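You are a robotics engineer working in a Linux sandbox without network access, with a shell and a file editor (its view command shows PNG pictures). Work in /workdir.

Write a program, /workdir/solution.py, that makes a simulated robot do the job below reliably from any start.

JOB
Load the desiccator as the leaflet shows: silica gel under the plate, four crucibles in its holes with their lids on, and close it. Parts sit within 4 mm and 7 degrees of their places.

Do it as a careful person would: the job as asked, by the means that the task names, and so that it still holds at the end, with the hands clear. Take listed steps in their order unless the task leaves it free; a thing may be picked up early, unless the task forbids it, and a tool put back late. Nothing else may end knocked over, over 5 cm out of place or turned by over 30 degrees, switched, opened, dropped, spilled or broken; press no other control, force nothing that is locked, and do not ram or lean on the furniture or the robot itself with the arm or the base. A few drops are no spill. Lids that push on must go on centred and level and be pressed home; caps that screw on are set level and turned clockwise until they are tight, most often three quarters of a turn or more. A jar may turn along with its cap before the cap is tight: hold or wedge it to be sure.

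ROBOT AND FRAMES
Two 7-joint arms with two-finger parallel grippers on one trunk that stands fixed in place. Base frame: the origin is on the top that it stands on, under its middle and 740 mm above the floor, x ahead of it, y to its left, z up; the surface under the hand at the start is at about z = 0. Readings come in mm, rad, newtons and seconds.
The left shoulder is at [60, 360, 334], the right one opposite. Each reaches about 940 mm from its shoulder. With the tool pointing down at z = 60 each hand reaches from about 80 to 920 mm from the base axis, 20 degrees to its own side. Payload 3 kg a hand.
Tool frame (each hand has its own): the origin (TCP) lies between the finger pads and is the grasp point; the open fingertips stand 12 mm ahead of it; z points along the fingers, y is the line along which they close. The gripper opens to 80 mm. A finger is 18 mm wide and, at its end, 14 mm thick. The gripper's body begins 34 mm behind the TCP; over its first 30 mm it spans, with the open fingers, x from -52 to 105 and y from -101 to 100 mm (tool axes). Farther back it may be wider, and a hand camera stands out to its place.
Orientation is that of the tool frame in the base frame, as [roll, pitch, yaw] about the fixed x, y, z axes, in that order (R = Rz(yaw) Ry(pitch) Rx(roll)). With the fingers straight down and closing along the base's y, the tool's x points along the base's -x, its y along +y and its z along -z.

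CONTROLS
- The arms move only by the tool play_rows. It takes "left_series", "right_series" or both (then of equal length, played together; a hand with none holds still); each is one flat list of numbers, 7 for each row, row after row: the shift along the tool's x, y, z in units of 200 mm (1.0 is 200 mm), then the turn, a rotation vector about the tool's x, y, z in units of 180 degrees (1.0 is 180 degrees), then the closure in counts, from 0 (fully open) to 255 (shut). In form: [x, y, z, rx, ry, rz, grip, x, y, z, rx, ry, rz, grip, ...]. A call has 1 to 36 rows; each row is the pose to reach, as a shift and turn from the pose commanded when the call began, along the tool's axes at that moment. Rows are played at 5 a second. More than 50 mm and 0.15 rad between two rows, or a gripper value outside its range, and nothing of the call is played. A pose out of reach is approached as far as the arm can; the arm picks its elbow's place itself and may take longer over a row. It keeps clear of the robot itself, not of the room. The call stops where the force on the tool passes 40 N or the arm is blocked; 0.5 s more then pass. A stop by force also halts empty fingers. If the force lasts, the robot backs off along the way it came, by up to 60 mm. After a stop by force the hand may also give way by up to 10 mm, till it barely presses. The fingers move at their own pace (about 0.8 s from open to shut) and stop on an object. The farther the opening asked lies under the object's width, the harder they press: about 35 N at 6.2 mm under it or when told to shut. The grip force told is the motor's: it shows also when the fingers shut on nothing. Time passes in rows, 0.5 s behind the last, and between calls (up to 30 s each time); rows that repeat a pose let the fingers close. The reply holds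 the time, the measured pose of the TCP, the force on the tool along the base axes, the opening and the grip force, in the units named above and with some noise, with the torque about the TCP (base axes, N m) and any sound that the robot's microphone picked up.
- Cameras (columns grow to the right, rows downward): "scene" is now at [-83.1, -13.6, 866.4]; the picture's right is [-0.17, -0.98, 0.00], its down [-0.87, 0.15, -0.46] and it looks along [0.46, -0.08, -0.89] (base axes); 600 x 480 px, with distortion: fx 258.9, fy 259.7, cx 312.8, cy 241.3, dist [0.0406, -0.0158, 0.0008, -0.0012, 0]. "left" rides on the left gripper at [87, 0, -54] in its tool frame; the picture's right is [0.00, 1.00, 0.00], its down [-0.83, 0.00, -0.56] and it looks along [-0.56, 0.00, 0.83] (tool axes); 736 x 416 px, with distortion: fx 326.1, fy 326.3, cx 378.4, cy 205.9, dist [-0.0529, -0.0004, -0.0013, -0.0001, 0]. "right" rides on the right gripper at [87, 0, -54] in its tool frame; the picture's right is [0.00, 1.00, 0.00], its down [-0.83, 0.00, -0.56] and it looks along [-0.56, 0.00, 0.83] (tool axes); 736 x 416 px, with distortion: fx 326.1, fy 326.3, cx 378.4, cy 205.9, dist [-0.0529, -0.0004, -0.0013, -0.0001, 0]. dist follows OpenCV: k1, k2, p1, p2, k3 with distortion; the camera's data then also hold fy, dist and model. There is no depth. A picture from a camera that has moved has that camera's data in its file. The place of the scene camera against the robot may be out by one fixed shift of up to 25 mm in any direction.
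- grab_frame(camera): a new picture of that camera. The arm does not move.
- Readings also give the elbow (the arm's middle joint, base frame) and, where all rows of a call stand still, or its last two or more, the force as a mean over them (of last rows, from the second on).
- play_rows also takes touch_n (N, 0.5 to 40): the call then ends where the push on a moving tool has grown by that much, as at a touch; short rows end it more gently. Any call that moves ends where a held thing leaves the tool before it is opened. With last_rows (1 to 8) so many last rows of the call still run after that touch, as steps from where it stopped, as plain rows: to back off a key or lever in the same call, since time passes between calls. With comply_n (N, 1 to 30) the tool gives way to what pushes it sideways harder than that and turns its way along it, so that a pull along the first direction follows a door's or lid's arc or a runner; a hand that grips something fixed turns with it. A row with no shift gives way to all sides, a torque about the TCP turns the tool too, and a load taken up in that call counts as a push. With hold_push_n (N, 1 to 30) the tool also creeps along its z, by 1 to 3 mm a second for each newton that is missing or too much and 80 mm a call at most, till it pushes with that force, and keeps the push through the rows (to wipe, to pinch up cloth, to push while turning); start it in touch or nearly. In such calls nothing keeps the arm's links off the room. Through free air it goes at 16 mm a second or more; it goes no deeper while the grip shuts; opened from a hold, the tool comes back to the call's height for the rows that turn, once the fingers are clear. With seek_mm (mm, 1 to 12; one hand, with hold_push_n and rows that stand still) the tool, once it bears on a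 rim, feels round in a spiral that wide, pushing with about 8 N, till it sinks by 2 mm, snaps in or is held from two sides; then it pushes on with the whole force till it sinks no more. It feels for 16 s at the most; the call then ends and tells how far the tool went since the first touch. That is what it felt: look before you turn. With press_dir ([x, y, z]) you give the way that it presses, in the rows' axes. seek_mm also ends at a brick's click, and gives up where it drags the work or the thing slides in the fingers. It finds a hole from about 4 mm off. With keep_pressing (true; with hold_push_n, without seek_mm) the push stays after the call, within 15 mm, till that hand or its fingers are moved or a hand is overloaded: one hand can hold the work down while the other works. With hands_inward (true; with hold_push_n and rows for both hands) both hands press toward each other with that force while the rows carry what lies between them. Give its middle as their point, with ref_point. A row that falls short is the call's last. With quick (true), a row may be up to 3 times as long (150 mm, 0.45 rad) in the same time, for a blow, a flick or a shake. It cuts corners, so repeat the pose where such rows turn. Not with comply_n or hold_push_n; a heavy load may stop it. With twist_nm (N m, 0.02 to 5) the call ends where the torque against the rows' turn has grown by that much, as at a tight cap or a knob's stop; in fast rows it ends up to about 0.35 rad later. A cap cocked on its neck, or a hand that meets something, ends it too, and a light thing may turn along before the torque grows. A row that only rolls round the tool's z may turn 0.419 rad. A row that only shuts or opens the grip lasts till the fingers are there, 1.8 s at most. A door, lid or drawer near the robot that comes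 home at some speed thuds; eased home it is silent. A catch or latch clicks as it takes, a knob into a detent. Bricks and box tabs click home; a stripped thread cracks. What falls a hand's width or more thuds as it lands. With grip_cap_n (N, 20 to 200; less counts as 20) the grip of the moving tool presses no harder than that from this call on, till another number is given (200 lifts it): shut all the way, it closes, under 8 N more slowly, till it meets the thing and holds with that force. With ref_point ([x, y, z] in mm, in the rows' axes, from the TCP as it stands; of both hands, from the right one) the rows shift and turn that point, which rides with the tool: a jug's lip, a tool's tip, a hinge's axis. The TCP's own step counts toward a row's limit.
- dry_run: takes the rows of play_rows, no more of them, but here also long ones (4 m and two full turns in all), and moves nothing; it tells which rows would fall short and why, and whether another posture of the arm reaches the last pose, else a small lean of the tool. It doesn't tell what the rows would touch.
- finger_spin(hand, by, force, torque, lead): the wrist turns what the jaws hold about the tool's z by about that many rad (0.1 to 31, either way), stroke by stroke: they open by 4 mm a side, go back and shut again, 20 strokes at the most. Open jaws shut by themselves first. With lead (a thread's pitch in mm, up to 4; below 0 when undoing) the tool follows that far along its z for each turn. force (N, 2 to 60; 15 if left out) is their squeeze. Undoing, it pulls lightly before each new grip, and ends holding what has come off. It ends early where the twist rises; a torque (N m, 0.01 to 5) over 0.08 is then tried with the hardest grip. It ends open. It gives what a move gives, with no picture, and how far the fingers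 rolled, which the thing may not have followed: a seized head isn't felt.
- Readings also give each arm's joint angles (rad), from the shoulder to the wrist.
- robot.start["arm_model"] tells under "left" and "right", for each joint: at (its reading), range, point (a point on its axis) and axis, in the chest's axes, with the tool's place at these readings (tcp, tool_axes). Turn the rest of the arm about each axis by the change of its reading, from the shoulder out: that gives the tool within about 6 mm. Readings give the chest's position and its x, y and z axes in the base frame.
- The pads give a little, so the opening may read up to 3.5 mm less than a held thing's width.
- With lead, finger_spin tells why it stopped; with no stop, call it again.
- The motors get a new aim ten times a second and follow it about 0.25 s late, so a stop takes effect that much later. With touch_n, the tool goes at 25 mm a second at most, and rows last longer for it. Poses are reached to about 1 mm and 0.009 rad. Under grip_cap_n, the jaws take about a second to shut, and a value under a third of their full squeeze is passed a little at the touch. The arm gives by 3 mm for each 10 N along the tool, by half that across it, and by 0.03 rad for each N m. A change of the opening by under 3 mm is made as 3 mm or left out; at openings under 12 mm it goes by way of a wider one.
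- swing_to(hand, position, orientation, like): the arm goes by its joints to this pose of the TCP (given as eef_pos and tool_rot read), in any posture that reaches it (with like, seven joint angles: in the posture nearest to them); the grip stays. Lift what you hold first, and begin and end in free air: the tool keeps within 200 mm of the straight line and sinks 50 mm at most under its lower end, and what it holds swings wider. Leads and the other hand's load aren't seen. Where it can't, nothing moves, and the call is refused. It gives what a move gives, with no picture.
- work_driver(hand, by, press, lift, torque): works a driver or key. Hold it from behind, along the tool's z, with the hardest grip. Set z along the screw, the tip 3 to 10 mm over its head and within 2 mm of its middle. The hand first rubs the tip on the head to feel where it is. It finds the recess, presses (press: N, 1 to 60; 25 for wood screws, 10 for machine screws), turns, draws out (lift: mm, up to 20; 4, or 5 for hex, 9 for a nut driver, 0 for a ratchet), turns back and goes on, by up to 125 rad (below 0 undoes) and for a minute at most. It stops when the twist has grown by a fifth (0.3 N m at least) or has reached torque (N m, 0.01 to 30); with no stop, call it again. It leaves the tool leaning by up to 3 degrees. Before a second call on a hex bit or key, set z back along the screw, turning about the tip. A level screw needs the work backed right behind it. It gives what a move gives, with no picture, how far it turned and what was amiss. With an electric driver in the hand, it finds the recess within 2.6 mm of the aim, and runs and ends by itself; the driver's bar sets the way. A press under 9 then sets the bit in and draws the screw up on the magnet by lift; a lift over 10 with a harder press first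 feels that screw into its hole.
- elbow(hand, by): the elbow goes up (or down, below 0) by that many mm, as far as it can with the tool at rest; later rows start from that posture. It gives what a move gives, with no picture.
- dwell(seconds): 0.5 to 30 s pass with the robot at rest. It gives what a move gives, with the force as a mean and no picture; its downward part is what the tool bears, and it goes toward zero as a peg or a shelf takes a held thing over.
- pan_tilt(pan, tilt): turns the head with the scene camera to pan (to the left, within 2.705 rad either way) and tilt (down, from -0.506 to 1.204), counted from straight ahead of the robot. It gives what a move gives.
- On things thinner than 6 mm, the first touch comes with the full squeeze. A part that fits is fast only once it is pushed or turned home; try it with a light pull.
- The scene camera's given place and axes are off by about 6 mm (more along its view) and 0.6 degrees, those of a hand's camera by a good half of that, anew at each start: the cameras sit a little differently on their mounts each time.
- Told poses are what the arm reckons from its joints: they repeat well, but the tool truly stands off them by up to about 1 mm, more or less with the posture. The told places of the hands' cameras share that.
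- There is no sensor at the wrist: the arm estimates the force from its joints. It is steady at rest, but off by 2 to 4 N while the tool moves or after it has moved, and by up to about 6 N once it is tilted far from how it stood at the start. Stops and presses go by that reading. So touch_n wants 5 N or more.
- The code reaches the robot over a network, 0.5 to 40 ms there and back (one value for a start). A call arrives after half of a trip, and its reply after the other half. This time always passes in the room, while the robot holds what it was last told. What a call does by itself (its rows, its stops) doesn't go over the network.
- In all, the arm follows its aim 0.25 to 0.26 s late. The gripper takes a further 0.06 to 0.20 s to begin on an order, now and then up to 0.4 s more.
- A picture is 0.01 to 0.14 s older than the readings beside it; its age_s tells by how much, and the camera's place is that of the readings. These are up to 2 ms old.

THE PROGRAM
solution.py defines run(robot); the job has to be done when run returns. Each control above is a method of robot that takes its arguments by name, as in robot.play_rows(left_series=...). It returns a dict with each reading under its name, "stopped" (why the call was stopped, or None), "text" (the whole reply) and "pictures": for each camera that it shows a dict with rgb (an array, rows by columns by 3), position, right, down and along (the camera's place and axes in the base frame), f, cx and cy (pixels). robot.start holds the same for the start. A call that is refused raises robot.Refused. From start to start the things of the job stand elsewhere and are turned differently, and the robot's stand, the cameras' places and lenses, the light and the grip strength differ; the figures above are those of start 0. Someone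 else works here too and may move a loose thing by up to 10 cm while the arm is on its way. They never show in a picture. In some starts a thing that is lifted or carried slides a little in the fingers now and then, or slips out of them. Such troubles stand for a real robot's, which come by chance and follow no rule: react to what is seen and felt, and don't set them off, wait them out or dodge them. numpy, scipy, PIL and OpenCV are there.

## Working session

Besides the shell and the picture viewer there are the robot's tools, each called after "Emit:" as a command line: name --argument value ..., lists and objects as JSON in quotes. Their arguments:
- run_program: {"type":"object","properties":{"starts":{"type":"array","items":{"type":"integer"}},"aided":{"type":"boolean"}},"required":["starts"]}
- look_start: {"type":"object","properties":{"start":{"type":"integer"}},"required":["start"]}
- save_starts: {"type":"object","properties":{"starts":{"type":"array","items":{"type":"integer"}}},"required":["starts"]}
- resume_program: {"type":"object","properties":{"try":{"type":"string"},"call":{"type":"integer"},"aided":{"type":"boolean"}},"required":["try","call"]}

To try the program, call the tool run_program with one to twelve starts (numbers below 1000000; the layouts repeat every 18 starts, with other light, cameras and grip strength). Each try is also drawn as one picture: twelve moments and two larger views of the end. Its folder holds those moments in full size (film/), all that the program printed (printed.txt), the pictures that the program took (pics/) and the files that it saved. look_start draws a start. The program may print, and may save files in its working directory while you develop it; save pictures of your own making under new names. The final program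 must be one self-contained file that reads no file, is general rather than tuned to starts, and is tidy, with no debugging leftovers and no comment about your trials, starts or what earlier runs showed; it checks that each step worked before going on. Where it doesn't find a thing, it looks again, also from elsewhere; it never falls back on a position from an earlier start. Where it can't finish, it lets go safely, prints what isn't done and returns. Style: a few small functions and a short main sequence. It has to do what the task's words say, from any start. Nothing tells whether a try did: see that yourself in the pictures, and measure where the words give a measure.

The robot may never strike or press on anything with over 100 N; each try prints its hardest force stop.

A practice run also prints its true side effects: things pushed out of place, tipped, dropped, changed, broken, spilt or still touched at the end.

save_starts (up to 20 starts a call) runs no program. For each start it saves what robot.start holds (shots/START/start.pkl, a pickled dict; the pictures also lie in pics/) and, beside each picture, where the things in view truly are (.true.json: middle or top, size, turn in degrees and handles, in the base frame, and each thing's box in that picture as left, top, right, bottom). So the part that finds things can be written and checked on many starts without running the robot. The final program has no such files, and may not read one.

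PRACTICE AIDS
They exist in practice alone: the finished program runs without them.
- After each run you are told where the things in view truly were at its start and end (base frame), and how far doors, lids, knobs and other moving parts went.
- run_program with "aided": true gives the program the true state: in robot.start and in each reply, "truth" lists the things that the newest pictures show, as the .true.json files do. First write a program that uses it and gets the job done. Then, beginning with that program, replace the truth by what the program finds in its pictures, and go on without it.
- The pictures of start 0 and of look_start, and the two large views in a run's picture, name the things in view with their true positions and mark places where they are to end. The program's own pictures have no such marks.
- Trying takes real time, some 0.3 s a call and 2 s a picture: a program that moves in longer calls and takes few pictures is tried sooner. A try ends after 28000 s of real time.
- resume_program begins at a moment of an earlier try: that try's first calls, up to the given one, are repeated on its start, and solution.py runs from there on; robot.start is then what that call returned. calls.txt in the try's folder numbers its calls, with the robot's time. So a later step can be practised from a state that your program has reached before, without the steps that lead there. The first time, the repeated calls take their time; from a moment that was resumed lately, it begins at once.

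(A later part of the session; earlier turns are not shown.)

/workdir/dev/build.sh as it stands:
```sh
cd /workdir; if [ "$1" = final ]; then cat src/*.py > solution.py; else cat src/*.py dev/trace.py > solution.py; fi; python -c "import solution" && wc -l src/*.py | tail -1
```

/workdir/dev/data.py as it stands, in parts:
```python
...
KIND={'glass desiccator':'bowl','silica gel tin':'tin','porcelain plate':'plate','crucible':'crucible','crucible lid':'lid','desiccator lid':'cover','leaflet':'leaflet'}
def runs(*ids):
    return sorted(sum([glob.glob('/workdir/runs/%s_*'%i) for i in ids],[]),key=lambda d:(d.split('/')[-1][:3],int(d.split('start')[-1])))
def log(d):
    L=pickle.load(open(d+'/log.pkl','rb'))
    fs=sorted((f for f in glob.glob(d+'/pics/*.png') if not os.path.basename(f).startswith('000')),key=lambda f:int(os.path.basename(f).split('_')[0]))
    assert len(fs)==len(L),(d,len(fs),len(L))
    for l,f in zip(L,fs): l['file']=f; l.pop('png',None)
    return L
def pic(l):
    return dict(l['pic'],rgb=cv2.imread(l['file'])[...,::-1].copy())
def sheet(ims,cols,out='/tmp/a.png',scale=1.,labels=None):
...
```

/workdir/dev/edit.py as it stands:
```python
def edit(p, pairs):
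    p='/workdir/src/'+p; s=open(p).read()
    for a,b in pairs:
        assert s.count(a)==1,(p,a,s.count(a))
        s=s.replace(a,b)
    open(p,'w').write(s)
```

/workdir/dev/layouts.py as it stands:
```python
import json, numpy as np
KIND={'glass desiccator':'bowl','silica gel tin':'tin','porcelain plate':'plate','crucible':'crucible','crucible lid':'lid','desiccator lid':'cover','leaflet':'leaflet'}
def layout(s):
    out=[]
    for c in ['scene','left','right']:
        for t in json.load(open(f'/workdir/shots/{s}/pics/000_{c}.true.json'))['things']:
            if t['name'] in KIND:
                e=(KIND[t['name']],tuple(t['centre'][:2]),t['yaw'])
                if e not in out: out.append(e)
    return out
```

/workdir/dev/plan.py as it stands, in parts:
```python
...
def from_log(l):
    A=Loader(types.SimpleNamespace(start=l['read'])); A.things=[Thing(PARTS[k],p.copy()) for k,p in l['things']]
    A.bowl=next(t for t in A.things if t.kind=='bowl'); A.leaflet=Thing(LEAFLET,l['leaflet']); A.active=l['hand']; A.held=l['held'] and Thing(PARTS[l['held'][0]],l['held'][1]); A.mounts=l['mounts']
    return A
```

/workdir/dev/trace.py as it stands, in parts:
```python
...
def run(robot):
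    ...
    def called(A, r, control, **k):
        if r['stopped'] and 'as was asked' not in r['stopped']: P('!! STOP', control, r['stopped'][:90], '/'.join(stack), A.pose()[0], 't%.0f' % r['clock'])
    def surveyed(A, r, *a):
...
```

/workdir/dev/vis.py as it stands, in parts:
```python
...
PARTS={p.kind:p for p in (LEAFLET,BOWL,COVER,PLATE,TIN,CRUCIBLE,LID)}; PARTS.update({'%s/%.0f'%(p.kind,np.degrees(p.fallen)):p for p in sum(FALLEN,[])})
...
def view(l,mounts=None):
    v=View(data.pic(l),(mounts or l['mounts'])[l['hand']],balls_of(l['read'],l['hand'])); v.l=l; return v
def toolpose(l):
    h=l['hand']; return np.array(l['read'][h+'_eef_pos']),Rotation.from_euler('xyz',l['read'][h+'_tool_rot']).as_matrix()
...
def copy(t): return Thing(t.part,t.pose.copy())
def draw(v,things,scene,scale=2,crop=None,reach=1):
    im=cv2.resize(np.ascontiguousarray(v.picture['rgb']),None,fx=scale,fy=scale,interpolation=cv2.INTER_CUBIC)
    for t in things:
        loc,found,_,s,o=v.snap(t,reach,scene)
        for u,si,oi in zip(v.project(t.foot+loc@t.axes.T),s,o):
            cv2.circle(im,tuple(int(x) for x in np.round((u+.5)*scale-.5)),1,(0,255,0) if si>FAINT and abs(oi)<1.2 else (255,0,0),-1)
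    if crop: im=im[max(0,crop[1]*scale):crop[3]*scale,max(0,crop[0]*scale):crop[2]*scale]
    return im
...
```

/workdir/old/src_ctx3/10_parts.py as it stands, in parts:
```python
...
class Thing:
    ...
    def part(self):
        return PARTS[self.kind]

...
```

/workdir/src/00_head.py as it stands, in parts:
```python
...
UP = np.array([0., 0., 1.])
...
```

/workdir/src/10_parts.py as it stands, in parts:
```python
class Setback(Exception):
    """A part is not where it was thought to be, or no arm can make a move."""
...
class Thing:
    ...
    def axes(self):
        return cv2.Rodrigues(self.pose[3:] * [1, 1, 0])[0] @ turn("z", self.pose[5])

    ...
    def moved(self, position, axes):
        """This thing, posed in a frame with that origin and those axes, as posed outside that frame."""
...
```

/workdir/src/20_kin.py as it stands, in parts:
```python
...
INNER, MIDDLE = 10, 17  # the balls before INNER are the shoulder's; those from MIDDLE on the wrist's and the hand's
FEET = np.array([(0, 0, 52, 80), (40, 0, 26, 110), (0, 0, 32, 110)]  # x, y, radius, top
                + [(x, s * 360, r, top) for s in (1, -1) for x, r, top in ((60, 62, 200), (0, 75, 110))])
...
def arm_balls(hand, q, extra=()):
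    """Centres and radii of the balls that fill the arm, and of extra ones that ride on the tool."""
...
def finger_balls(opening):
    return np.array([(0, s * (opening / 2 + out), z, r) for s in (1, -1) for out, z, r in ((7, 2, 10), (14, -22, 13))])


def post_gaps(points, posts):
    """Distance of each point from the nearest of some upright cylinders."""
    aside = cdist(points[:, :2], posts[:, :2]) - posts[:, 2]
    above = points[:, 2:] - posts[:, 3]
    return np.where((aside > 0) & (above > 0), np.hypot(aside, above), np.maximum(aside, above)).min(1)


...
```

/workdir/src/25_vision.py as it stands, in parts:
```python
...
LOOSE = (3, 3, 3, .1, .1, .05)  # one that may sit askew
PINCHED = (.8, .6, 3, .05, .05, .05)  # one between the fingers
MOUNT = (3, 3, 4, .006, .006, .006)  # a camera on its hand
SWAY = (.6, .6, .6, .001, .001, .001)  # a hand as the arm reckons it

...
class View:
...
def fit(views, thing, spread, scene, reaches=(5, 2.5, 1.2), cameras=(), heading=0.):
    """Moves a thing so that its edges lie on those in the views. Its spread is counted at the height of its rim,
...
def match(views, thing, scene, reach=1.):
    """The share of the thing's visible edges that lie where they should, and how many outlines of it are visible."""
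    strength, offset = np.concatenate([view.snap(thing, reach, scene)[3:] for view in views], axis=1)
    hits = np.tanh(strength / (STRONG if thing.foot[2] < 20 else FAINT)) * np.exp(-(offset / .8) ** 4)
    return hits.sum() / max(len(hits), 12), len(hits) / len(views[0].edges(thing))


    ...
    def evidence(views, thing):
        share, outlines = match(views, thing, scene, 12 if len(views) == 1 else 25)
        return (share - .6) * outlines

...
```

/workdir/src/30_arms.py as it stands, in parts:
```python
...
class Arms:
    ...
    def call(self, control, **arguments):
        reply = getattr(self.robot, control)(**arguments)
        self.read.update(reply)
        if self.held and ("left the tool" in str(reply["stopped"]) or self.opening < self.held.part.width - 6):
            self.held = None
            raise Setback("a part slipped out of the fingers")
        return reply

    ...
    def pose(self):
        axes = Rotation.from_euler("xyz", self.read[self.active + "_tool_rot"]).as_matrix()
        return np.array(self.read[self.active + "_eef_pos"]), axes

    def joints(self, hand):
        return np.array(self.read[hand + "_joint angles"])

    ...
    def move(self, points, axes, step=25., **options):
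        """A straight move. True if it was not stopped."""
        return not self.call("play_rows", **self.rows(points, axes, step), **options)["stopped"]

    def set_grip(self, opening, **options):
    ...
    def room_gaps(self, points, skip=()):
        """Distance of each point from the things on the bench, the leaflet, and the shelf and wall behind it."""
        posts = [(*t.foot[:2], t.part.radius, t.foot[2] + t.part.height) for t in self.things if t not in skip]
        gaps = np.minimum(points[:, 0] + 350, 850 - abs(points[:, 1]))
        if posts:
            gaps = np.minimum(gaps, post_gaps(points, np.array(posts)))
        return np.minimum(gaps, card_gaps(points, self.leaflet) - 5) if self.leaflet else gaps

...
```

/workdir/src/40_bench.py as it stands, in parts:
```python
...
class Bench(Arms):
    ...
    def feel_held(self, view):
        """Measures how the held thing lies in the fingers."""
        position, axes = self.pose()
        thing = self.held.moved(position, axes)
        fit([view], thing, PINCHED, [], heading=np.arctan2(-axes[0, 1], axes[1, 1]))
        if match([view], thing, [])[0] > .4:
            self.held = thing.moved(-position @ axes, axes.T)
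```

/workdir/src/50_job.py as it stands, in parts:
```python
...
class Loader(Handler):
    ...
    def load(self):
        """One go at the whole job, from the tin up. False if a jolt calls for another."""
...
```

```bash
cd /workdir && cat dev/data.py && python - <<'E'
import sys; sys.path.insert(0,'dev')
from vis import *
L=log('/workdir/runs/042_start260')
for i in range(59,78):
    l=L[i]; p,ax=toolpose(l)
    s=''
    if l['held']:
        k=l['held'][0]; T=[t for t in l['truth'] if KIND.get(t['name'])==k]
        T=min(T,key=lambda t:np.linalg.norm(t['centre']-p))
        s=str((np.array(T['centre'])-p)@ax)+' tilt %d'%T['tilt']+' held '+str(l['held'][1][:3])
    b=[t for t in l['truth'] if t['name']=='glass desiccator']
    print(i,l['tag'],p,'w',l['read'][l['hand']+'_grip_width'],s,b and b[0]['centre'], 't',l['read']['clock'])
E
```

```text
import pickle,glob,os,numpy as np,cv2
KIND={'glass desiccator':'bowl','silica gel tin':'tin','porcelain plate':'plate','crucible':'crucible','crucible lid':'lid','desiccator lid':'cover','leaflet':'leaflet'}
def runs(*ids):
    return sorted(sum([glob.glob('/workdir/runs/%s_*'%i) for i in ids],[]),key=lambda d:(d.split('/')[-1][:3],int(d.split('start')[-1])))
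def log(d):
    L=pickle.load(open(d+'/log.pkl','rb'))
    fs=sorted((f for f in glob.glob(d+'/pics/*.png') if not os.path.basename(f).startswith('000')),key=lambda f:int(os.path.basename(f).split('_')[0]))
    assert len(fs)==len(L),(d,len(fs),len(L))
    for l,f in zip(L,fs): l['file']=f; l.pop('png',None)
    return L
def pic(l):
    return dict(l['pic'],rgb=cv2.imread(l['file'])[...,::-1].copy())
def sheet(ims,cols,out='/tmp/a.png',scale=1.,labels=None):
    ims=[cv2.resize(i,None,fx=scale,fy=scale,interpolation=cv2.INTER_AREA if scale<1 else cv2.INTER_CUBIC) if scale!=1 else i.copy() for i in ims]
    h=max(i.shape[0] for i in ims); w=max(i.shape[1] for i in ims)
    M=np.zeros((h*((len(ims)+cols-1)//cols),w*cols,3),np.uint8)
    for k,i in enumerate(ims):
        if i.ndim==2: i=np.dstack([i]*3)
        i=np.ascontiguousarray(i)
        if labels: cv2.putText(i,str(labels[k]),(2,11),0,.38,(255,255,0),1)
        M[k//cols*h:k//cols*h+i.shape[0],k%cols*w:k%cols*w+i.shape[1]]=i
    cv2.imwrite(out,M[...,::-1])
59 sits:lid/look_in [ 260.5 -102.9  236.1] w 25.9  [261.0, -105.0, 46.0] t 426.1
60 fetch/pick:lid/close_in:lid [ 224.3 -265.   133. ] w 32.6  [261.0, -105.0, 46.0] t 434.0
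61 fetch/pick:lid/close_in:lid [ 188.1 -286.3   52.6] w 32.6  [261.0, -105.0, 46.0] t 435.3
62 fetch/set_aside [441.9  -0.8 125.9] w 10.6 [ 9.29  0.63 19.84] tilt 0 held [10.22 -0.23 24.09] [261.0, -105.0, 46.0] t 444.3
63 fetch/pick:lid/close_in:lid [440.   -0.6 143.4] w 32.6  [261.0, -105.0, 46.0] t 453.7
64 fetch/pick:lid/close_in:lid [440.2   0.1  53. ] w 32.6  [261.0, -105.0, 46.0] t 455.1
65 put_in/look_in [ 260.2 -103.6  234.8] w 10.9 [ 1.84 -0.24 11.8 ] tilt 0 held [ 0.99  0.01 23.3 ] [261.0, -105.0, 46.0] t 468.7
66 sits:lid/look_in [ 260.8 -104.5  235.1] w 25.9  [261.0, -105.0, 46.0] t 478.9
67 sits:lid/look_in [ 260.8 -104.5  235.1] w 25.9  [261.0, -105.0, 46.0] t 478.9
68 sits:lid/look_in [ 260.8 -104.5  235.1] w 25.9  [261.0, -105.0, 46.0] t 478.9
69 sits:lid/look_in [ 260.8 -104.5  235.1] w 25.9  [261.0, -105.0, 46.0] t 478.9
70 fetch/pick:cover/close_in:cover [ 441.3 -361.5  189.8] w 55.4  [261.0, -105.0, 46.0] t 490.3
71 fetch/pick:cover/close_in:cover [ 441.2 -361.4  104.2] w 55.4  [261.0, -105.0, 46.0] t 491.7
72 put_in/look_in [ 260.5 -104.   234.6] w 33.3 [-0.17 -0.53 42.6 ] tilt 0 held [-0.64 -0.36 70.1 ] [261.0, -105.0, 46.0] t 499.8
73 put_in/look_in [ 261.1 -103.3  235.3] w 33.6 [-3.42  0.16 40.29] tilt 1 held [-0.64 -0.36 70.1 ] [264.0, -104.0, 46.0] t 504.8
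74 put_in/look_in [ 264.5 -104.   235. ] w 33.6 [-3.    0.43 40.  ] tilt 0 held [-0.64 -0.36 70.1 ] [264.0, -104.0, 46.0] t 510.5
75 sits:cover/look_in [ 265.  -103.7  234.9] w 48.6  [264.0, -104.0, 46.0] t 516.5
76 take_out/look_in [ 265.  -103.7  234.9] w 48.6  [264.0, -104.0, 46.0] t 516.5
77 take_out/pick:cover/close_in:cover [ 264.6 -104.4  281.9] w 48.6  [264.0, -104.0, 46.0] t 526.7
```

```bash
cd /workdir && python - <<'E'
import sys; sys.path.insert(0,'dev')
from vis import *
L=log('/workdir/runs/042_start260')
ims=[]
for i in (62,65,72,73):
    l=L[i]; v=view(l); p,ax=toolpose(l)
    th=Thing(PARTS[l['held'][0]],l['held'][1].copy()).moved(p,ax)
    ims.append(draw(v,[th],[],scale=1))
    for dz in (-6,-3,0,3,6,9,12):
        t=copy(th); t.pose[:3]+=dz*ax[:,2]
        fit([v],t,PINCHED,[],heading=np.arctan2(-ax[0,1],ax[1,1]))
        print(i,dz,t.moved(-p@ax,ax.T).foot,np.degrees(t.tilt).round(1),np.round(match([v],t,[]),2))
sheet(ims,2)
E
```

```text
62 -6 [10.22 -0.23 18.09] 0.3 [0. 0.]
62 -3 [10.22 -0.23 21.09] 0.3 [0. 0.]
62 0 [10.22 -0.23 24.09] 0.3 [0. 0.]
62 3 [10.22 -0.23 27.09] 0.3 [0. 0.]
62 6 [10.22 -0.23 30.09] 0.3 [0. 0.]
62 9 [10.22 -0.23 33.09] 0.3 [0. 0.]
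62 12 [10.22 -0.23 36.09] 0.3 [0. 0.]
65 -6 [ 1.57  0.33 23.33] 3.6 [0.81 0.56]
65 -3 [ 1.63  0.33 23.46] 3.9 [0.82 0.56]
65 0 [ 1.62  0.32 23.67] 3.5 [0.82 0.56]
65 3 [ 1.57  0.29 24.09] 2.7 [0.81 0.56]
65 6 [ 1.52  0.26 24.37] 2.3 [0.77 0.58]
65 9 [ 0.79 -0.26 32.24] 1.1 [0.24 0.67]
65 12 [ 0.84 -0.24 36.  ] 2.0 [0.2  0.75]
72 -6 [-0.71 -0.26 63.22] 1.1 [0.11 0.72]
72 -3 [-2.02 -0.35 69.1 ] 4.5 [0.15 0.64]
72 0 [-2.03 -0.29 68.87] 6.2 [0.19 0.65]
72 3 [-1.09 -0.59 80.25] 0.2 [0.92 0.64]
72 6 [-1.09 -0.59 80.25] 0.2 [0.92 0.64]
72 9 [-1.09 -0.59 80.26] 0.1 [0.91 0.64]
72 12 [-1.09 -0.59 80.26] 0.1 [0.91 0.64]
73 -6 [-0.72 -0.41 63.06] 1.2 [0.13 0.72]
73 -3 [-0.69 -0.28 66.59] 1.5 [0.11 0.67]
73 0 [-2.17 -1.38 71.69] 2.4 [0.3  0.62]
73 3 [-2.28  0.02 76.12] 0.7 [0.34 0.62]
73 6 [-2.51  0.11 76.21] 0.7 [0.35 0.62]
73 9 [-2.52  0.01 76.28] 0.6 [0.36 0.62]
73 12 [-2.51 -0.69 83.71] 1.4 [0.46 0.7 ]
```

View /tmp/a.png

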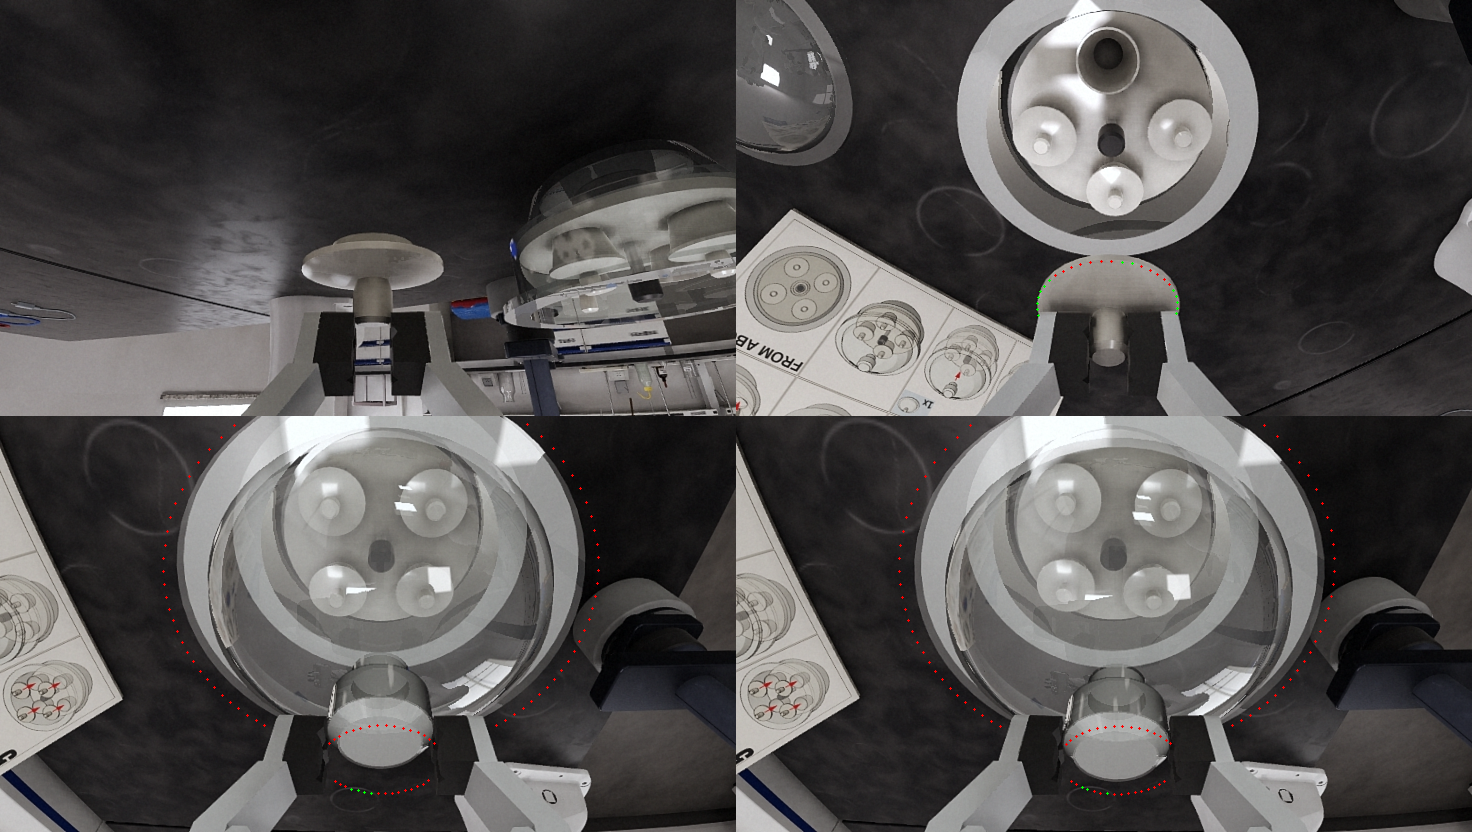

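```bash
cd /workdir && nproc && cat > /tmp/fh.py <<'E'
import sys; sys.path.insert(0,'/workdir/dev')
from vis import *
from multiprocessing import Pool
def one(d):
    try: L=log(d)
    except Exception: return []
    out=[]
    for i,l in enumerate(L):
        if not l['held'] or not l['truth'] or '/' in l['held'][0]: continue
        k=l['held'][0]; v=view(l); p,ax=toolpose(l); part=PARTS[k]
        T=[t for t in l['truth'] if KIND.get(t['name'])==k]
        if not T: continue
        T=min(T,key=lambda t:np.linalg.norm(t['centre']-p))
        if np.linalg.norm(T['centre']-p)>70: continue
        h=Thing(part,l['held'][1].copy()); res=[]
        for drop in (0,5,10,15,-5):
            t=h.moved(p-drop*UP,ax)
            fit([v],t,PINCHED,[],heading=np.arctan2(-ax[0,1],ax[1,1]))
            m=match([v],t,[]); e=(t.foot+t.axes[:,2]*part.height/2-T['centre'])@ax
            res.append([*m,*e,np.degrees(t.tilt)-T['tilt']])
        t=h.moved(p,ax); e=(t.foot+t.axes[:,2]*part.height/2-T['centre'])@ax
        out.append((d[14:],i,k,l['tag'],np.array(res),e))
    return out
if __name__=='__main__':
    import pickle
    R=sum(Pool(4).map(one,runs('021','028','029','03[0-9]','04[0-2]')),[])
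    pickle.dump(R,open('/tmp/fh.pkl','wb')); print(len(R))
E
time OMP_NUM_THREADS=1 python /tmp/fh.py
```

```text
2
954
real	0m57.292s
user	1m48.829s
sys	0m0.680s
```

```bash
cd /workdir && python - <<'E'
import pickle,numpy as np
np.set_printoptions(precision=2,suppress=True,linewidth=170)
R=pickle.load(open('/tmp/fh.pkl','rb'))
for pen in (.05,.1,.2):
  print('pen',pen)
  for d,i,k,tag,res,e in R:
    old=res[0,2:5] if res[0,0]>.4 else e
    sc=res[:,0]-pen*np.array([0,1,1,1,1]); b=sc.argmax()
    new=res[b,2:5] if res[b,0]>.4 else e
    if np.linalg.norm(old-new)>1.5 or (pen==.2 and np.linalg.norm(new)>3.5): print(' ',d,i,k,tag,'old',old,res[0,0].round(2),'new',new,res[b,:2],b)
for k in ('tin','plate','crucible','lid','cover'):
    m=np.array([r[4][0,0] for r in R if r[2]==k and 'put_in' in r[3]]); print(k,len(m),np.percentile(m,[0,2,10,50]))
E
```

```text
pen 0.05
  021_start10 64 lid load/put_in/set_aside old [ 2.18 -0.45 -2.53] 0.8 new [ 1.29 -0.32 -1.08] [0.91 0.56] 1
  029_start220 56 lid load/fetch/set_aside old [ 1.6  -0.18 -0.32] 0.93 new [ 0.45 -0.21  0.79] [1.   0.33] 1
  030_start226 62 lid load/put_in/look_in old [-0.24  0.65 -0.33] 0.45 new [-0.08  1.02 -1.87] [0.57 0.54] 4
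  034_start244 86 cover load/put_in/look_in old [ 0.82  0.96 -0.38] 0.5 new [0.71 1.1  3.63] [0.62 0.6 ] 1
  042_start260 72 cover put_in/look_in old [ -0.28   0.3  -10.  ] 0.19 new [-0.7  -0.1   0.16] [0.91 0.64] 2
  042_start260 73 cover put_in/look_in old [ 2.97 -0.39 -7.69] 0.3 new [ 3.52 -0.31  6.55] [0.58 0.69] 3
  042_start260 74 cover put_in/look_in old [ 0.89 -1.13 -1.03] 0.41 new [ 3.33 -0.93  6.89] [0.59 0.69] 3
pen 0.1
  021_start10 64 lid load/put_in/set_aside old [ 2.18 -0.45 -2.53] 0.8 new [ 1.29 -0.32 -1.08] [0.91 0.56] 1
  030_start226 62 lid load/put_in/look_in old [-0.24  0.65 -0.33] 0.45 new [-0.08  1.02 -1.87] [0.57 0.54] 4
  034_start244 86 cover load/put_in/look_in old [ 0.82  0.96 -0.38] 0.5 new [0.71 1.1  3.63] [0.62 0.6 ] 1
  042_start260 72 cover put_in/look_in old [ -0.28   0.3  -10.  ] 0.19 new [-0.7  -0.1   0.16] [0.91 0.64] 2
  042_start260 73 cover put_in/look_in old [ 2.97 -0.39 -7.69] 0.3 new [ 3.52 -0.31  6.55] [0.58 0.69] 3
  042_start260 74 cover put_in/look_in old [ 0.89 -1.13 -1.03] 0.41 new [ 3.33 -0.93  6.89] [0.59 0.69] 3
pen 0.2
  021_start10 62 lid load/put_in/look_in old [ 4.27 -0.27 -4.49] 0.48 new [ 4.27 -0.27 -4.49] [0.48 0.54] 0
  021_start10 63 lid load/put_in/look_in old [ 4.4  -0.77 -4.18] 0.44 new [ 4.4  -0.77 -4.18] [0.44 0.56] 0
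  042_start260 62 lid fetch/set_aside old [-4.56 -0.88 -6.42] 0.0 new [-4.56 -0.88 -6.42] [0. 0.] 0
  042_start260 72 cover put_in/look_in old [ -0.28   0.3  -10.  ] 0.19 new [-0.7  -0.1   0.16] [0.91 0.64] 2
  042_start260 73 cover put_in/look_in old [ 2.97 -0.39 -7.69] 0.3 new [ 3.52 -0.31  6.55] [0.58 0.69] 3
  042_start267 32 crucible put_in/look_in old [ 3.4   0.55 -1.6 ] 0.58 new [ 3.4   0.55 -1.6 ] [0.58 0.75] 0
tin 66 [0.64 0.73 0.75 0.8 ]
plate 69 [0.72 0.77 0.79 0.86]
crucible 284 [0.46 0.53 0.6  0.77]
lid 276 [0.19 0.46 0.6  0.76]
cover 70 [0.19 0.34 0.64 0.84]
```

```bash
cd /workdir && sed -i 's/for drop in (0,5,10,15,-5):/for drop,sp in [(0,PINCHED)]+[(dr,(3,.6,5,.05,.05,.05)) for dr in (0,4,8,12)]:/; s/fit(\[v\],t,PINCHED,/fit([v],t,sp,/' /tmp/fh.py && sed -i 's/Pool(4)/Pool(2)/' /tmp/fh.py && OMP_NUM_THREADS=1 python /tmp/fh.py && python - <<'E'
import pickle,numpy as np
np.set_printoptions(precision=2,suppress=True,linewidth=170)
R=pickle.load(open('/tmp/fh.pkl','rb'))
for pen in (.1,.2):
  print('pen',pen)
  for d,i,k,tag,res,e in R:
    old=res[0,2:5] if res[0,0]>.4 else e
    sc=res[:,0]-pen*np.array([0,1,1,1,1]); b=sc.argmax()
    new=res[b,2:5] if res[b,0]>.4 else e
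    if np.linalg.norm(old-new)>1.5 or (pen==.2 and np.linalg.norm(new)>3.5): print(' ',d,i,k,tag,'old',old,res[0,0].round(2),'new',new,res[b,:2],b)
for k in ('tin','plate','crucible','lid','cover'):
    Q=[r for r in R if r[2]==k and 'put_in' in r[3]]
    print(k,len(Q))
    for nm,E in (('prior',[r[5] for r in Q]),('pinched',[r[4][0,2:5] for r in Q]),('wide',[r[4][1,2:5] for r in Q])):
        E=np.array(E); print('   ',nm,E.mean(0),E.std(0),abs(E).max(0))
E
```

```text
954
pen 0.1
  021_start10 64 lid load/put_in/set_aside old [ 2.18 -0.45 -2.53] 0.8 new [ 0.43 -0.23 -0.12] [0.93 0.56] 1
  028_start111 52 lid load/fetch/set_aside old [-1.67 -1.22  1.7 ] 0.81 new [-0.05 -1.51 -0.04] [0.96 0.54] 2
  034_start244 79 lid load/put_in/look_in old [ 1.49 -0.08  0.24] 0.6 new [ 3.31 -0.32 -1.79] [0.77 0.54] 1
  034_start244 86 cover load/put_in/look_in old [ 0.82  0.96 -0.38] 0.5 new [-0.34  0.96  0.59] [0.87 0.61] 1
  034_start245 22 crucible load/put_in/look_in old [ 0.19 -0.05  0.46] 0.63 new [ 1.45 -0.98 -0.71] [0.75 0.49] 2
  034_start249 51 lid load/put_in/look_in old [-0.74  0.02  2.01] 0.71 new [ 1.07  0.2  -0.12] [0.87 0.56] 1
  042_start260 72 cover put_in/look_in old [ -0.28   0.3  -10.  ] 0.19 new [-0.71 -0.11  0.16] [0.91 0.64] 4
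  042_start260 73 cover put_in/look_in old [ 2.97 -0.39 -7.69] 0.3 new [-0.58 -0.53  0.02] [0.93 0.62] 3
  042_start260 74 cover put_in/look_in old [ 0.89 -1.13 -1.03] 0.41 new [-0.67 -1.04  0.32] [0.9  0.62] 1
pen 0.2
  021_start10 62 lid load/put_in/look_in old [ 4.27 -0.27 -4.49] 0.48 new [ 4.27 -0.27 -4.49] [0.48 0.54] 0
  021_start10 63 lid load/put_in/look_in old [ 4.4  -0.77 -4.18] 0.44 new [ 4.4  -0.77 -4.18] [0.44 0.56] 0
  034_start244 86 cover load/put_in/look_in old [ 0.82  0.96 -0.38] 0.5 new [-0.34  0.96  0.59] [0.87 0.61] 1
  042_start260 62 lid fetch/set_aside old [-4.56 -0.88 -6.42] 0.0 new [-4.56 -0.88 -6.42] [0. 0.] 0
  042_start260 72 cover put_in/look_in old [ -0.28   0.3  -10.  ] 0.19 new [-0.71 -0.11  0.16] [0.91 0.64] 4
  042_start260 73 cover put_in/look_in old [ 2.97 -0.39 -7.69] 0.3 new [-0.58 -0.53  0.02] [0.93 0.62] 3
  042_start260 74 cover put_in/look_in old [ 0.89 -1.13 -1.03] 0.41 new [-0.67 -1.04  0.32] [0.9  0.62] 1
  042_start267 32 crucible put_in/look_in old [ 3.4   0.55 -1.6 ] 0.58 new [ 3.4   0.55 -1.6 ] [0.58 0.75] 0
tin 66
    prior [ 0.06  0.06 -0.67] [0.92 0.64 0.91] [2.15 1.83 5.51]
    pinched [ 0.22 -0.01 -0.29] [0.78 0.54 0.39] [2.26 1.41 1.2 ]
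    wide [ 0.48 -0.01 -0.45] [0.84 0.55 0.42] [2.63 1.45 1.28]
plate 69
    prior [-0.07  0.06 -0.52] [0.74 0.52 1.61] [1.61 1.31 7.9 ]
    pinched [-0.21 -0.03  0.09] [0.78 0.66 0.41] [2.34 1.62 1.03]
    wide [-0.22 -0.03  0.09] [0.79 0.66 0.41] [2.37 1.61 1.03]
crucible 284
    prior [ 0.38 -0.04  0.12] [0.89 0.6  0.48] [3.23 2.07 2.1 ]
    pinched [ 0.17 -0.04  0.11] [0.78 0.74 0.6 ] [3.4  2.23 2.06]
    wide [ 0.5  -0.06 -0.06] [1.11 0.76 0.73] [4.11 2.23 2.76]
lid 276
    prior [-0.24  0.02 -0.31] [0.81 0.6  0.7 ] [4.23 1.77 4.23]
    pinched [0.22 0.1  0.37] [0.7  0.6  0.76] [4.4  1.65 4.49]
    wide [0.47 0.09 0.09] [0.92 0.6  0.82] [5.55 1.63 4.89]
cover 70
    prior [ 0.    0.03 -0.42] [0.97 0.54 1.99] [ 2.97  1.42 10.  ]
    pinched [ 0.02  0.07 -0.12] [0.81 0.81 1.55] [ 2.31  1.79 10.99]
    wide [-0.12  0.08 -0.03] [0.79 0.81 1.24] [1.78 1.79 8.81]
```

```bash
cd /workdir && python - <<'E'
import sys; sys.path.insert(0,'dev')
from plan import *
import data
L=data.log('/workdir/runs/042_start267')
for i in (64,65,66):
    l=L[i]; A=from_log(l); r=l['read']
    print(i,l['tag'],A.pose()[0],np.round(r['left_tool_rot'],2),np.round(r['left_joint angles'],2),r['left_force'],r['left_elbow'],np.round(r['right_joint angles'],2),r['right_eef_pos'])
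    c,rad=arm_balls('left',A.joints('left'),[finger_balls(30)])
    o=np.column_stack(arm_balls('right',A.joints('right'),[finger_balls(30)]))
    d=cdist(c,o[:,:3])-o[:,3]-rad[:,None]; print(' other',d.min(),np.unravel_index(d.argmin(),d.shape))
    g=post_gaps(c,FEET)-rad; print(' feet',g[INNER:].min(),g[INNER:].argmin()+INNER)
    g=A.room_gaps(c)-rad; print(' room',np.round(g[INNER:]))
    print([(k,np.round(p[:3])) for k,p in l['things'] if p[2]<3])
data.sheet([data.pic(L[i])['rgb'] for i in (64,65)],2)
E
```

```text
64 fetch/pick:lid/close_in:lid [ 217.1 -335.1  142.9] [ 3.1 -0.   0.5] [ 1.1  0.7  0.3  1.5 -0.2  0.9 -1.1] [1.5, 1.2, -0.7] [159.2, 105.9, 514.1] [ 0.8 -0.3 -0.8  1.9  0.2  1.3 -0. ] [584.0, -351.0, 513.2]
 other 14.24686153562891 (np.int64(19), np.int64(4))
 feet 39.69400192586714 30
 room [411. 399. 390. 378. 376. 340. 313. 302. 272. 221. 206. 242. 266. 214. 166. 170. 162. 106. 136. 156. 163. 108. 112. 119. 128. 120. 111. 105. 123. 132. 130. 118.  88.
 100.  99. 105.]
[('bowl', array([ 286., -143.,    0.])), ('cover', array([ 393., -376.,    0.])), ('lid', array([ 169., -428.,    0.])), ('lid', array([ 217., -336.,    0.]))]
65 fetch/pick:lid/close_in:lid [ 216.2 -336.1   54.3] [ 3.1 -0.   0.5] [ 1.1  0.9  0.3  1.5 -0.3  0.8 -1.1] [0.0, 1.9, 0.2] [165.9, 82.0, 469.1] [ 0.8 -0.3 -0.8  1.9  0.2  1.3 -0. ] [584.0, -351.0, 513.2]
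 other 26.500688057739325 (np.int64(19), np.int64(0))
 feet 37.170822023912876 19
 room [390. 370. 339. 321. 313. 274. 242. 227. 194. 141. 119. 158. 186. 139.  95.  89.  86.  36.  65.  79.  78.  36.  44.  56.  64.  64.  62.  52.  46.  62.  75.  55.  19.
  40.  19.  40.]
[('bowl', array([ 286., -143.,    0.])), ('cover', array([ 393., -376.,    0.])), ('lid', array([ 169., -428.,    0.])), ('lid', array([ 216., -336.,    0.]))]
66 put_in/look_in [ 286.3 -142.2  234.8] [3.1 0.  2.4] [ 1.   0.1  0.1  2.2 -0.   0.8  0.4] [-0.2, 0.1, -1.3] [113.8, 250.8, 637.1] [ 0.8 -0.3 -0.8  1.9  0.2  1.3 -0. ] [584.0, -350.9, 513.1]
 other 153.51356695324594 (np.int64(41), np.int64(3))
 feet 170.47871484523137 37
 room [363. 357. 455. 454. 457. 473. 437. 410. 364. 296. 295. 324. 338. 282. 227. 239. 197. 185. 208. 188. 188. 176. 176. 176. 176. 175. 175. 175. 191. 191. 190. 190. 131.
 152. 131. 151.]
[('bowl', array([ 286., -143.,    0.])), ('cover', array([ 393., -376.,    0.])), ('lid', array([ 169., -428.,    0.]))]
```

View /tmp/a.png

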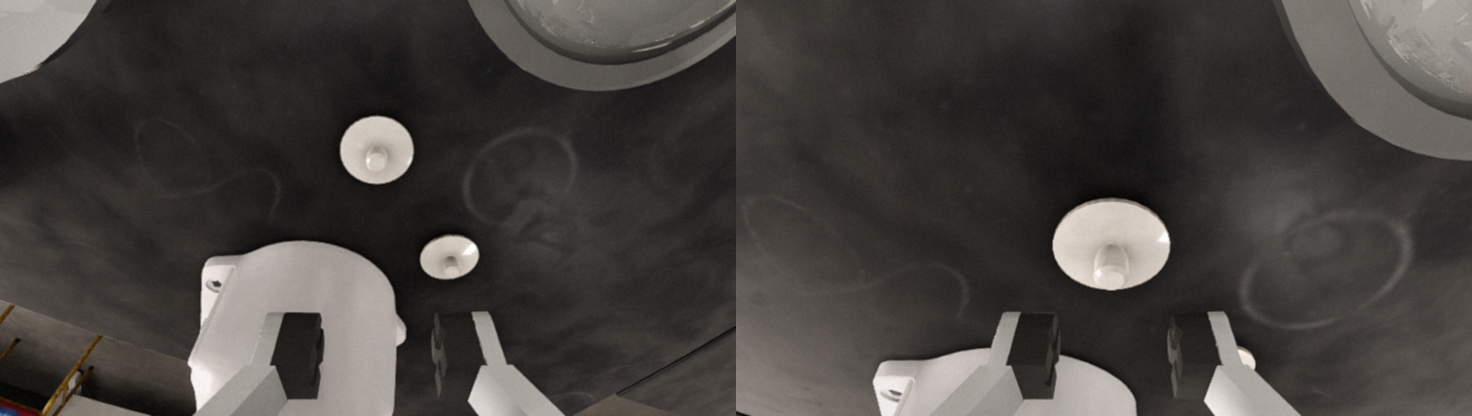

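```bash
cd /workdir && cat > solution.py <<'E'
import numpy as np
from scipy.spatial.transform import Rotation
def run(robot):
    s=robot.start
    print({k:s[k] for k in s if k.startswith('left')}); print(s.get('text','')[:900])
    p=np.array(s['left_eef_pos']); R=Rotation.from_euler('xyz',s['left_tool_rot']).as_matrix()
    for dz in (15,):
        rows=[]
        for z in (15,36,57,78,99,120): rows+=[*(np.array([0,0,z])@R/200),0,0,0,255]
        r=robot.play_rows(left_series=[float(x) for x in rows]); print(r['text'][:1500])
E
```

```text
(no output)
```

Emit:
resume_program --try "runs/042_start267" --call 359 --aided true

```text
start 267: the program ran to its end; ended at 497 s after 1 calls; force stops 0; side effects: none; picture: runs/043_start267/film.png
truly, at the start (base frame, mm): glass desiccator middle [285.0, -141.0, 46.0], turned 91.0 degrees; silica gel tin middle [101.0, -50.0, 12.0], turned -52.0 degrees; porcelain plate middle [379.0, 54.0, 24.0], turned 93.0 degrees; crucible middle [251.0, 135.0, 19.0], turned -114.0 degrees; crucible lid middle [125.0, -148.0, 12.0], turned -136.0 degrees; crucible middle [600.0, 167.0, 19.0], turned 48.0 degrees; crucible lid middle [303.0, -547.0, 12.0], turned 118.0 degrees; crucible middle [338.0, 281.0, 19.0], turned -19.0 degrees; crucible lid middle [216.0, -335.0, 12.0], turned 97.0 degrees; crucible middle [132.0, 120.0, 19.0], turned 36.0 degrees; desiccator lid middle [391.0, -375.0, 38.0], turned 75.0 degrees; leaflet middle [644.0, -144.0, 133.0], turned -87.0 degrees
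truly, at the end (base frame, mm): glass desiccator middle [285.0, -141.0, 46.0], turned 91.0 degrees; porcelain plate middle [283.0, -141.0, 66.0], turned 0.0 degrees; crucible middle [250.0, -108.0, 50.0], turned 173.0 degrees; crucible lid middle [316.0, -174.0, 75.0], turned 27.0 degrees; crucible middle [316.0, -174.0, 51.0], turned -117.0 degrees; crucible lid middle [316.0, -109.0, 75.0], turned -45.0 degrees; crucible lid middle [216.0, -335.0, 12.0], turned 97.0 degrees; crucible middle [250.0, -174.0, 51.0], turned -68.0 degrees; crucible lid middle [167.0, -427.0, 12.0], turned -69.0 degrees; desiccator lid middle [391.0, -375.0, 38.0], turned 75.0 degrees; leaflet middle [644.0, -144.0, 133.0], turned -87.0 degrees
{'left_eef_pos': [425.9, -229.8, 135.0], 'left_tool_rot': [3.06, -0.051, 1.176], 'left_force': [0.5, 1.7, 0.2], 'left_mean force': [0.33, 1.27, 0.22], 'left_wrist_torque': [-0.33, 0.0, -0.02], 'left_grip_width': 0.0, 'left_grip_force': 22.2, 'left_joint angles': [1.023, 0.656, 0.009, 1.648, -0.133, 0.806, -0.846], 'left_elbow': [194.2, 139.0, 534.0], "left joints allow a turn about the tool's z of": [3.142, -3.491]}
clock: 494.9
left_eef_pos: [425.9, -229.8, 135.0]
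left_tool_rot: [3.06, -0.051, 1.176]
left_force: [0.5, 1.7, 0.2]
left_mean force: [0.33, 1.27, 0.22]
left_wrist_torque: [-0.33, 0.0, -0.02]
left_grip_width: 0.0
left_grip_force: 22.2
left_joint angles: [1.023, 0.656, 0.009, 1.648, -0.133, 0.806, -0.846]
left_elbow: [194.2, 139.0, 534.0]
right_eef_pos: [583.9, -351.4, 513.4]
right_tool_rot: [2.73, 0.131, 3.083]
right_force: [-0.6, -2.2, -2.0]
right_mean force: [-0.55, -2.2, -2.0]
right_wrist_torque: [0.29, -0.02, 0.0]
right_grip_width: 25.7
right_grip_force: 0.0
right_joint angles: [0.763, -0.288, -0.771, 1.897, 0.213, 1.307, -0.012]
right_elbow: [76.0, -424.0, 653.9]
left joints allow a turn about the tool's z of: [3.142, -3.491]
chest position: [0.0, -0.1, 334.2]
chest axes: [[1.0, 0.0, 0.0], [0.0, 1.0, 0.0], [0.0, 0.0, 1.0]]
head pan, tilt: [-0.131, 1.127]
clock: 496.6
left_eef_pos: [425.7, -229.4, 255.1]
left_tool_rot: [3.06, -0.051, 1.178]
left_force: [1.1, 0.7, -1.5]
left_wrist_torque: [-0.13, -0.06, -0.15]
left_grip_width: 0.0
left_grip_force: 22.7
left_joint angles: [1.005, 0.496, 0.037, 1.583, -0.124, 1.031, -0.867]
left_elbow: [176.9, 170.0, 573.0]
right_eef_pos: [583.9, -351.3, 513.3]
right_tool_rot: [2.73, 0.131, 3.083]
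right_force: [-0.7, -2.2, -1.9]
right_wrist_torque: [0.3, -0.04, 0.01]
right_grip_width: 25.7
right_grip_force: 0.1
right_joint angles: [0.763, -0.288, -0.771, 1.897, 0.213, 1.307, -0.012]
right_elbow: [76.0, -424.0, 653.9]
left joints allow a turn about the tool's z of: [2.967, -3.142]
chest position: [0.0, -0.1, 334.2]
chest axes: [[1.0, 0.0, 0.0], [0.0, 1.0, 0.0], [0.0, 0.0, 1.0]]
head pan, tilt: [-0.131, 1.127]
```

```bash
cd /workdir && grep -H '!! STOP' runs/0[2-4]*_start*/out.txt | sed 's/runs.//; s/.out.txt:!! STOP//' | cut -c1-200; grep -h '!! miss\|!! close_in' runs/0[34]*_start*/out.txt | cut -c1-100 | sort | head -70
```

```text
042_start267 play_rows stopped in row 1 (left hand): the force on the tool passed its limit at 40 N (the readings fetch/pick:lid [ 215.2 -335.6   23.8] t497
!! close_in cover [ 470.1 -436.4    0. ] None pic 64
!! close_in cover [ 496.1 -438.6    0. ] None pic 63
!! close_in crucible [ 226.9 -133.9   33.7] touch pic 92
!! close_in crucible [ 236.5 -117.5   32.8] None pic 25
!! close_in crucible [ 251.5 -183.    32.4] None pic 21
!! close_in crucible [ 300.8 -102.9   32.6] None pic 29
!! close_in crucible [ 315.1 -169.2   32.9] None pic 33
!! close_in crucible [209.2  55.7   0. ] None pic 37
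!! close_in crucible [232.3 -65.6  33.1] touch pic 96
!! close_in crucible [406.5 438.9   0. ] None pic 29
!! close_in crucible [446.4 440.6   0. ] None pic 30
!! close_in crucible [487.7 248.    0. ] None pic 25
!! close_in lid [ 128.7 -171.2    0. ] None pic 40
!! close_in lid [ 137.9 -102.1    0. ] None pic 41
!! close_in lid [ 237.  -119.8   62.7] None pic 9
!! close_in lid [ 251.  -183.2   62.4] None pic 5
!! close_in lid [ 268.2 -627.3    0. ] None pic 62
!! close_in lid [ 287.2 -605.2    0. ] None pic 61
!! close_in lid [ 302.6 -103.6   63.3] None pic 13
!! close_in lid [ 315.4 -167.    62.9] None pic 17
!! close_in lid [ 765.5 -136.1    0. ] None pic 44
!! close_in lid [198.4 -99.6   0. ] None pic 43
!! close_in lid [431.8 -54.    0. ] None pic 58
!! close_in lid [520.7 122.6   0. ] None pic 68
!! close_in lid [759.9 -99.9   0. ] None pic 45
!! close_in plate [433.1 237.7   0. ] None pic 25
!! close_in tin [101.5 -49.3   0. ] None pic 13
!! close_in tin [176.2 -38.4   0. ] None pic 14
!! close_in tin [349.6 278.3   0. ] None pic 13
!! miss lower cover dz 4.1 touch held [ 0.6  0.  69.6] [-0.1  0.3] (array([0.2, 0.3, 0.2]), 0)
!! miss lower cover dz 5.1 touch held [-0.6 -0.4 70.1] [0.3 0.2] (array([ 3.4,  0.5, -7.7]), 1)
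!! miss lower cover dz 7.2 touch held [-0.6 -0.4 70.1] [0.3 0.2] (array([  1.4,   0.7, -10. ]), 0)
!! miss lower crucible dz 2.6 touch held [ 0.2  3.1 33.2] [ 0.5 -3.8] (array([ 2.8,  0.3, -1.3]), 4)
!! miss lower crucible dz 4.6 touch held [-0.9 -0.4 32.6] [0.4 0.9] (array([ 2.9, -0.4, -1. ]), 2)
!! miss lower crucible dz 4.7 touch held [ 0.   2.6 33.1] [ 0.5 -3.6] (array([ 3. ,  0.2, -1.1]), 4)
!! miss lower crucible dz 43.0 touch held [-0.7  0.2 34.8] [ 0.8 -0.4] (array([ 0.1, -0.1,  0.6]), 1
!! miss lower crucible dz 6.3 touch held [ 2.3  3.4 33.1] [-2.9 -4.7] (array([ 2.8, -0. , -1.1]), 6)
!! miss lower lid dz 28.9 touch held [-0.7 -0.1 24.2] [ 1.4 -0.6] (array([1.1, 0.2, 0. ]), 0)
!! miss lower lid dz 3.1 touch held [-0.3  0.3 24.1] [ 2.3 -0.1] (array([ 0.4, -0.3,  0.6]), 0)
!! miss lower lid dz 7.1 touch held [10.2 -0.2 24.1] [-26.2  -0.1] (array([-3.5, -0. , -6.9]), 0)
```

```bash
cd /workdir && cat dev/edit.py && python - <<'E'
import sys; sys.path.insert(0,'dev')
from edit import edit
edit('25_vision.py',[("""PINCHED = (.8, .6, 3, .05, .05, .05)  # one between the fingers
""","""PINCHED = (.8, .6, 3, .05, .05, .05)  # one between the fingers
SLID = (3, .6, 5, .05, .05, .05)  # one that has slid in them
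""")])
edit('40_bench.py',[('''        """Measures how the held thing lies in the fingers."""
        position, axes = self.pose()
        thing = self.held.moved(position, axes)
        fit([view], thing, PINCHED, [], heading=np.arctan2(-axes[0, 1], axes[1, 1]))
        if match([view], thing, [])[0] > .4:
            self.held = thing.moved(-position @ axes, axes.T)
''','''        """Measures how the held thing lies in the fingers. That it has slid down takes clearly better evidence."""
        (position, axes), held, needed = self.pose(), self.held, .4
        for drop, spread in ((0, PINCHED), (0, SLID), (4, SLID), (8, SLID), (12, SLID)):
            thing = held.moved(position - drop * UP, axes)
            fit([view], thing, spread, [], heading=np.arctan2(-axes[0, 1], axes[1, 1]))
            share = match([view], thing, [])[0]
            if share > needed:
                self.held = thing.moved(-position @ axes, axes.T)
            needed = max(needed, share + .2 * (share > needed), .6)
''')])
edit('30_arms.py',[('''        """A straight move. True if it was not stopped."""
        return not self.call("play_rows", **self.rows(points, axes, step), **options)["stopped"]
''','''        """A straight move. False if it ended at a touch that it was to feel for."""
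        stopped = self.call("play_rows", **self.rows(points, axes, step), **options)["stopped"]
        if stopped and "touch_n" not in options:
            raise Setback("the hand met something in its way")
        return not stopped
''')])
E
sed -i "s/r\['stopped'\]\[:90\]/r['stopped'][:400]/" dev/trace.py; bash dev/build.sh
```

```text
def edit(p, pairs):
    p='/workdir/src/'+p; s=open(p).read()
    for a,b in pairs:
        assert s.count(a)==1,(p,a,s.count(a))
        s=s.replace(a,b)
    open(p,'w').write(s)
 1212 total
```

```bash
cd /workdir && python - <<'E'
import sys; sys.path.insert(0,'dev')
from edit import edit
edit('40_bench.py',[('''        (position, axes), held, needed = self.pose(), self.held, .4
        for drop, spread in ((0, PINCHED), (0, SLID), (4, SLID), (8, SLID), (12, SLID)):
            thing = held.moved(position - drop * UP, axes)
            fit([view], thing, spread, [], heading=np.arctan2(-axes[0, 1], axes[1, 1]))
            share = match([view], thing, [])[0]
            if share > needed:
                self.held = thing.moved(-position @ axes, axes.T)
            needed = max(needed, share + .2 * (share > needed), .6)
''','''        (position, axes), scores = self.pose(), {}
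        for drop, spread in ((0, PINCHED), (0, SLID), (4, SLID), (8, SLID), (12, SLID)):
            thing = self.held.moved(position - drop * UP, axes)
            fit([view], thing, spread, [], heading=np.arctan2(-axes[0, 1], axes[1, 1]))
            scores[thing] = match([view], thing, [])[0] - .2 * (spread is SLID)
        thing = max(scores, key=scores.get)
        if scores[thing] > .4:
            self.held = thing.moved(-position @ axes, axes.T)
''')])
E
bash dev/build.sh; cp -r src old/src_ctx7a
```

```text
 1212 total
```

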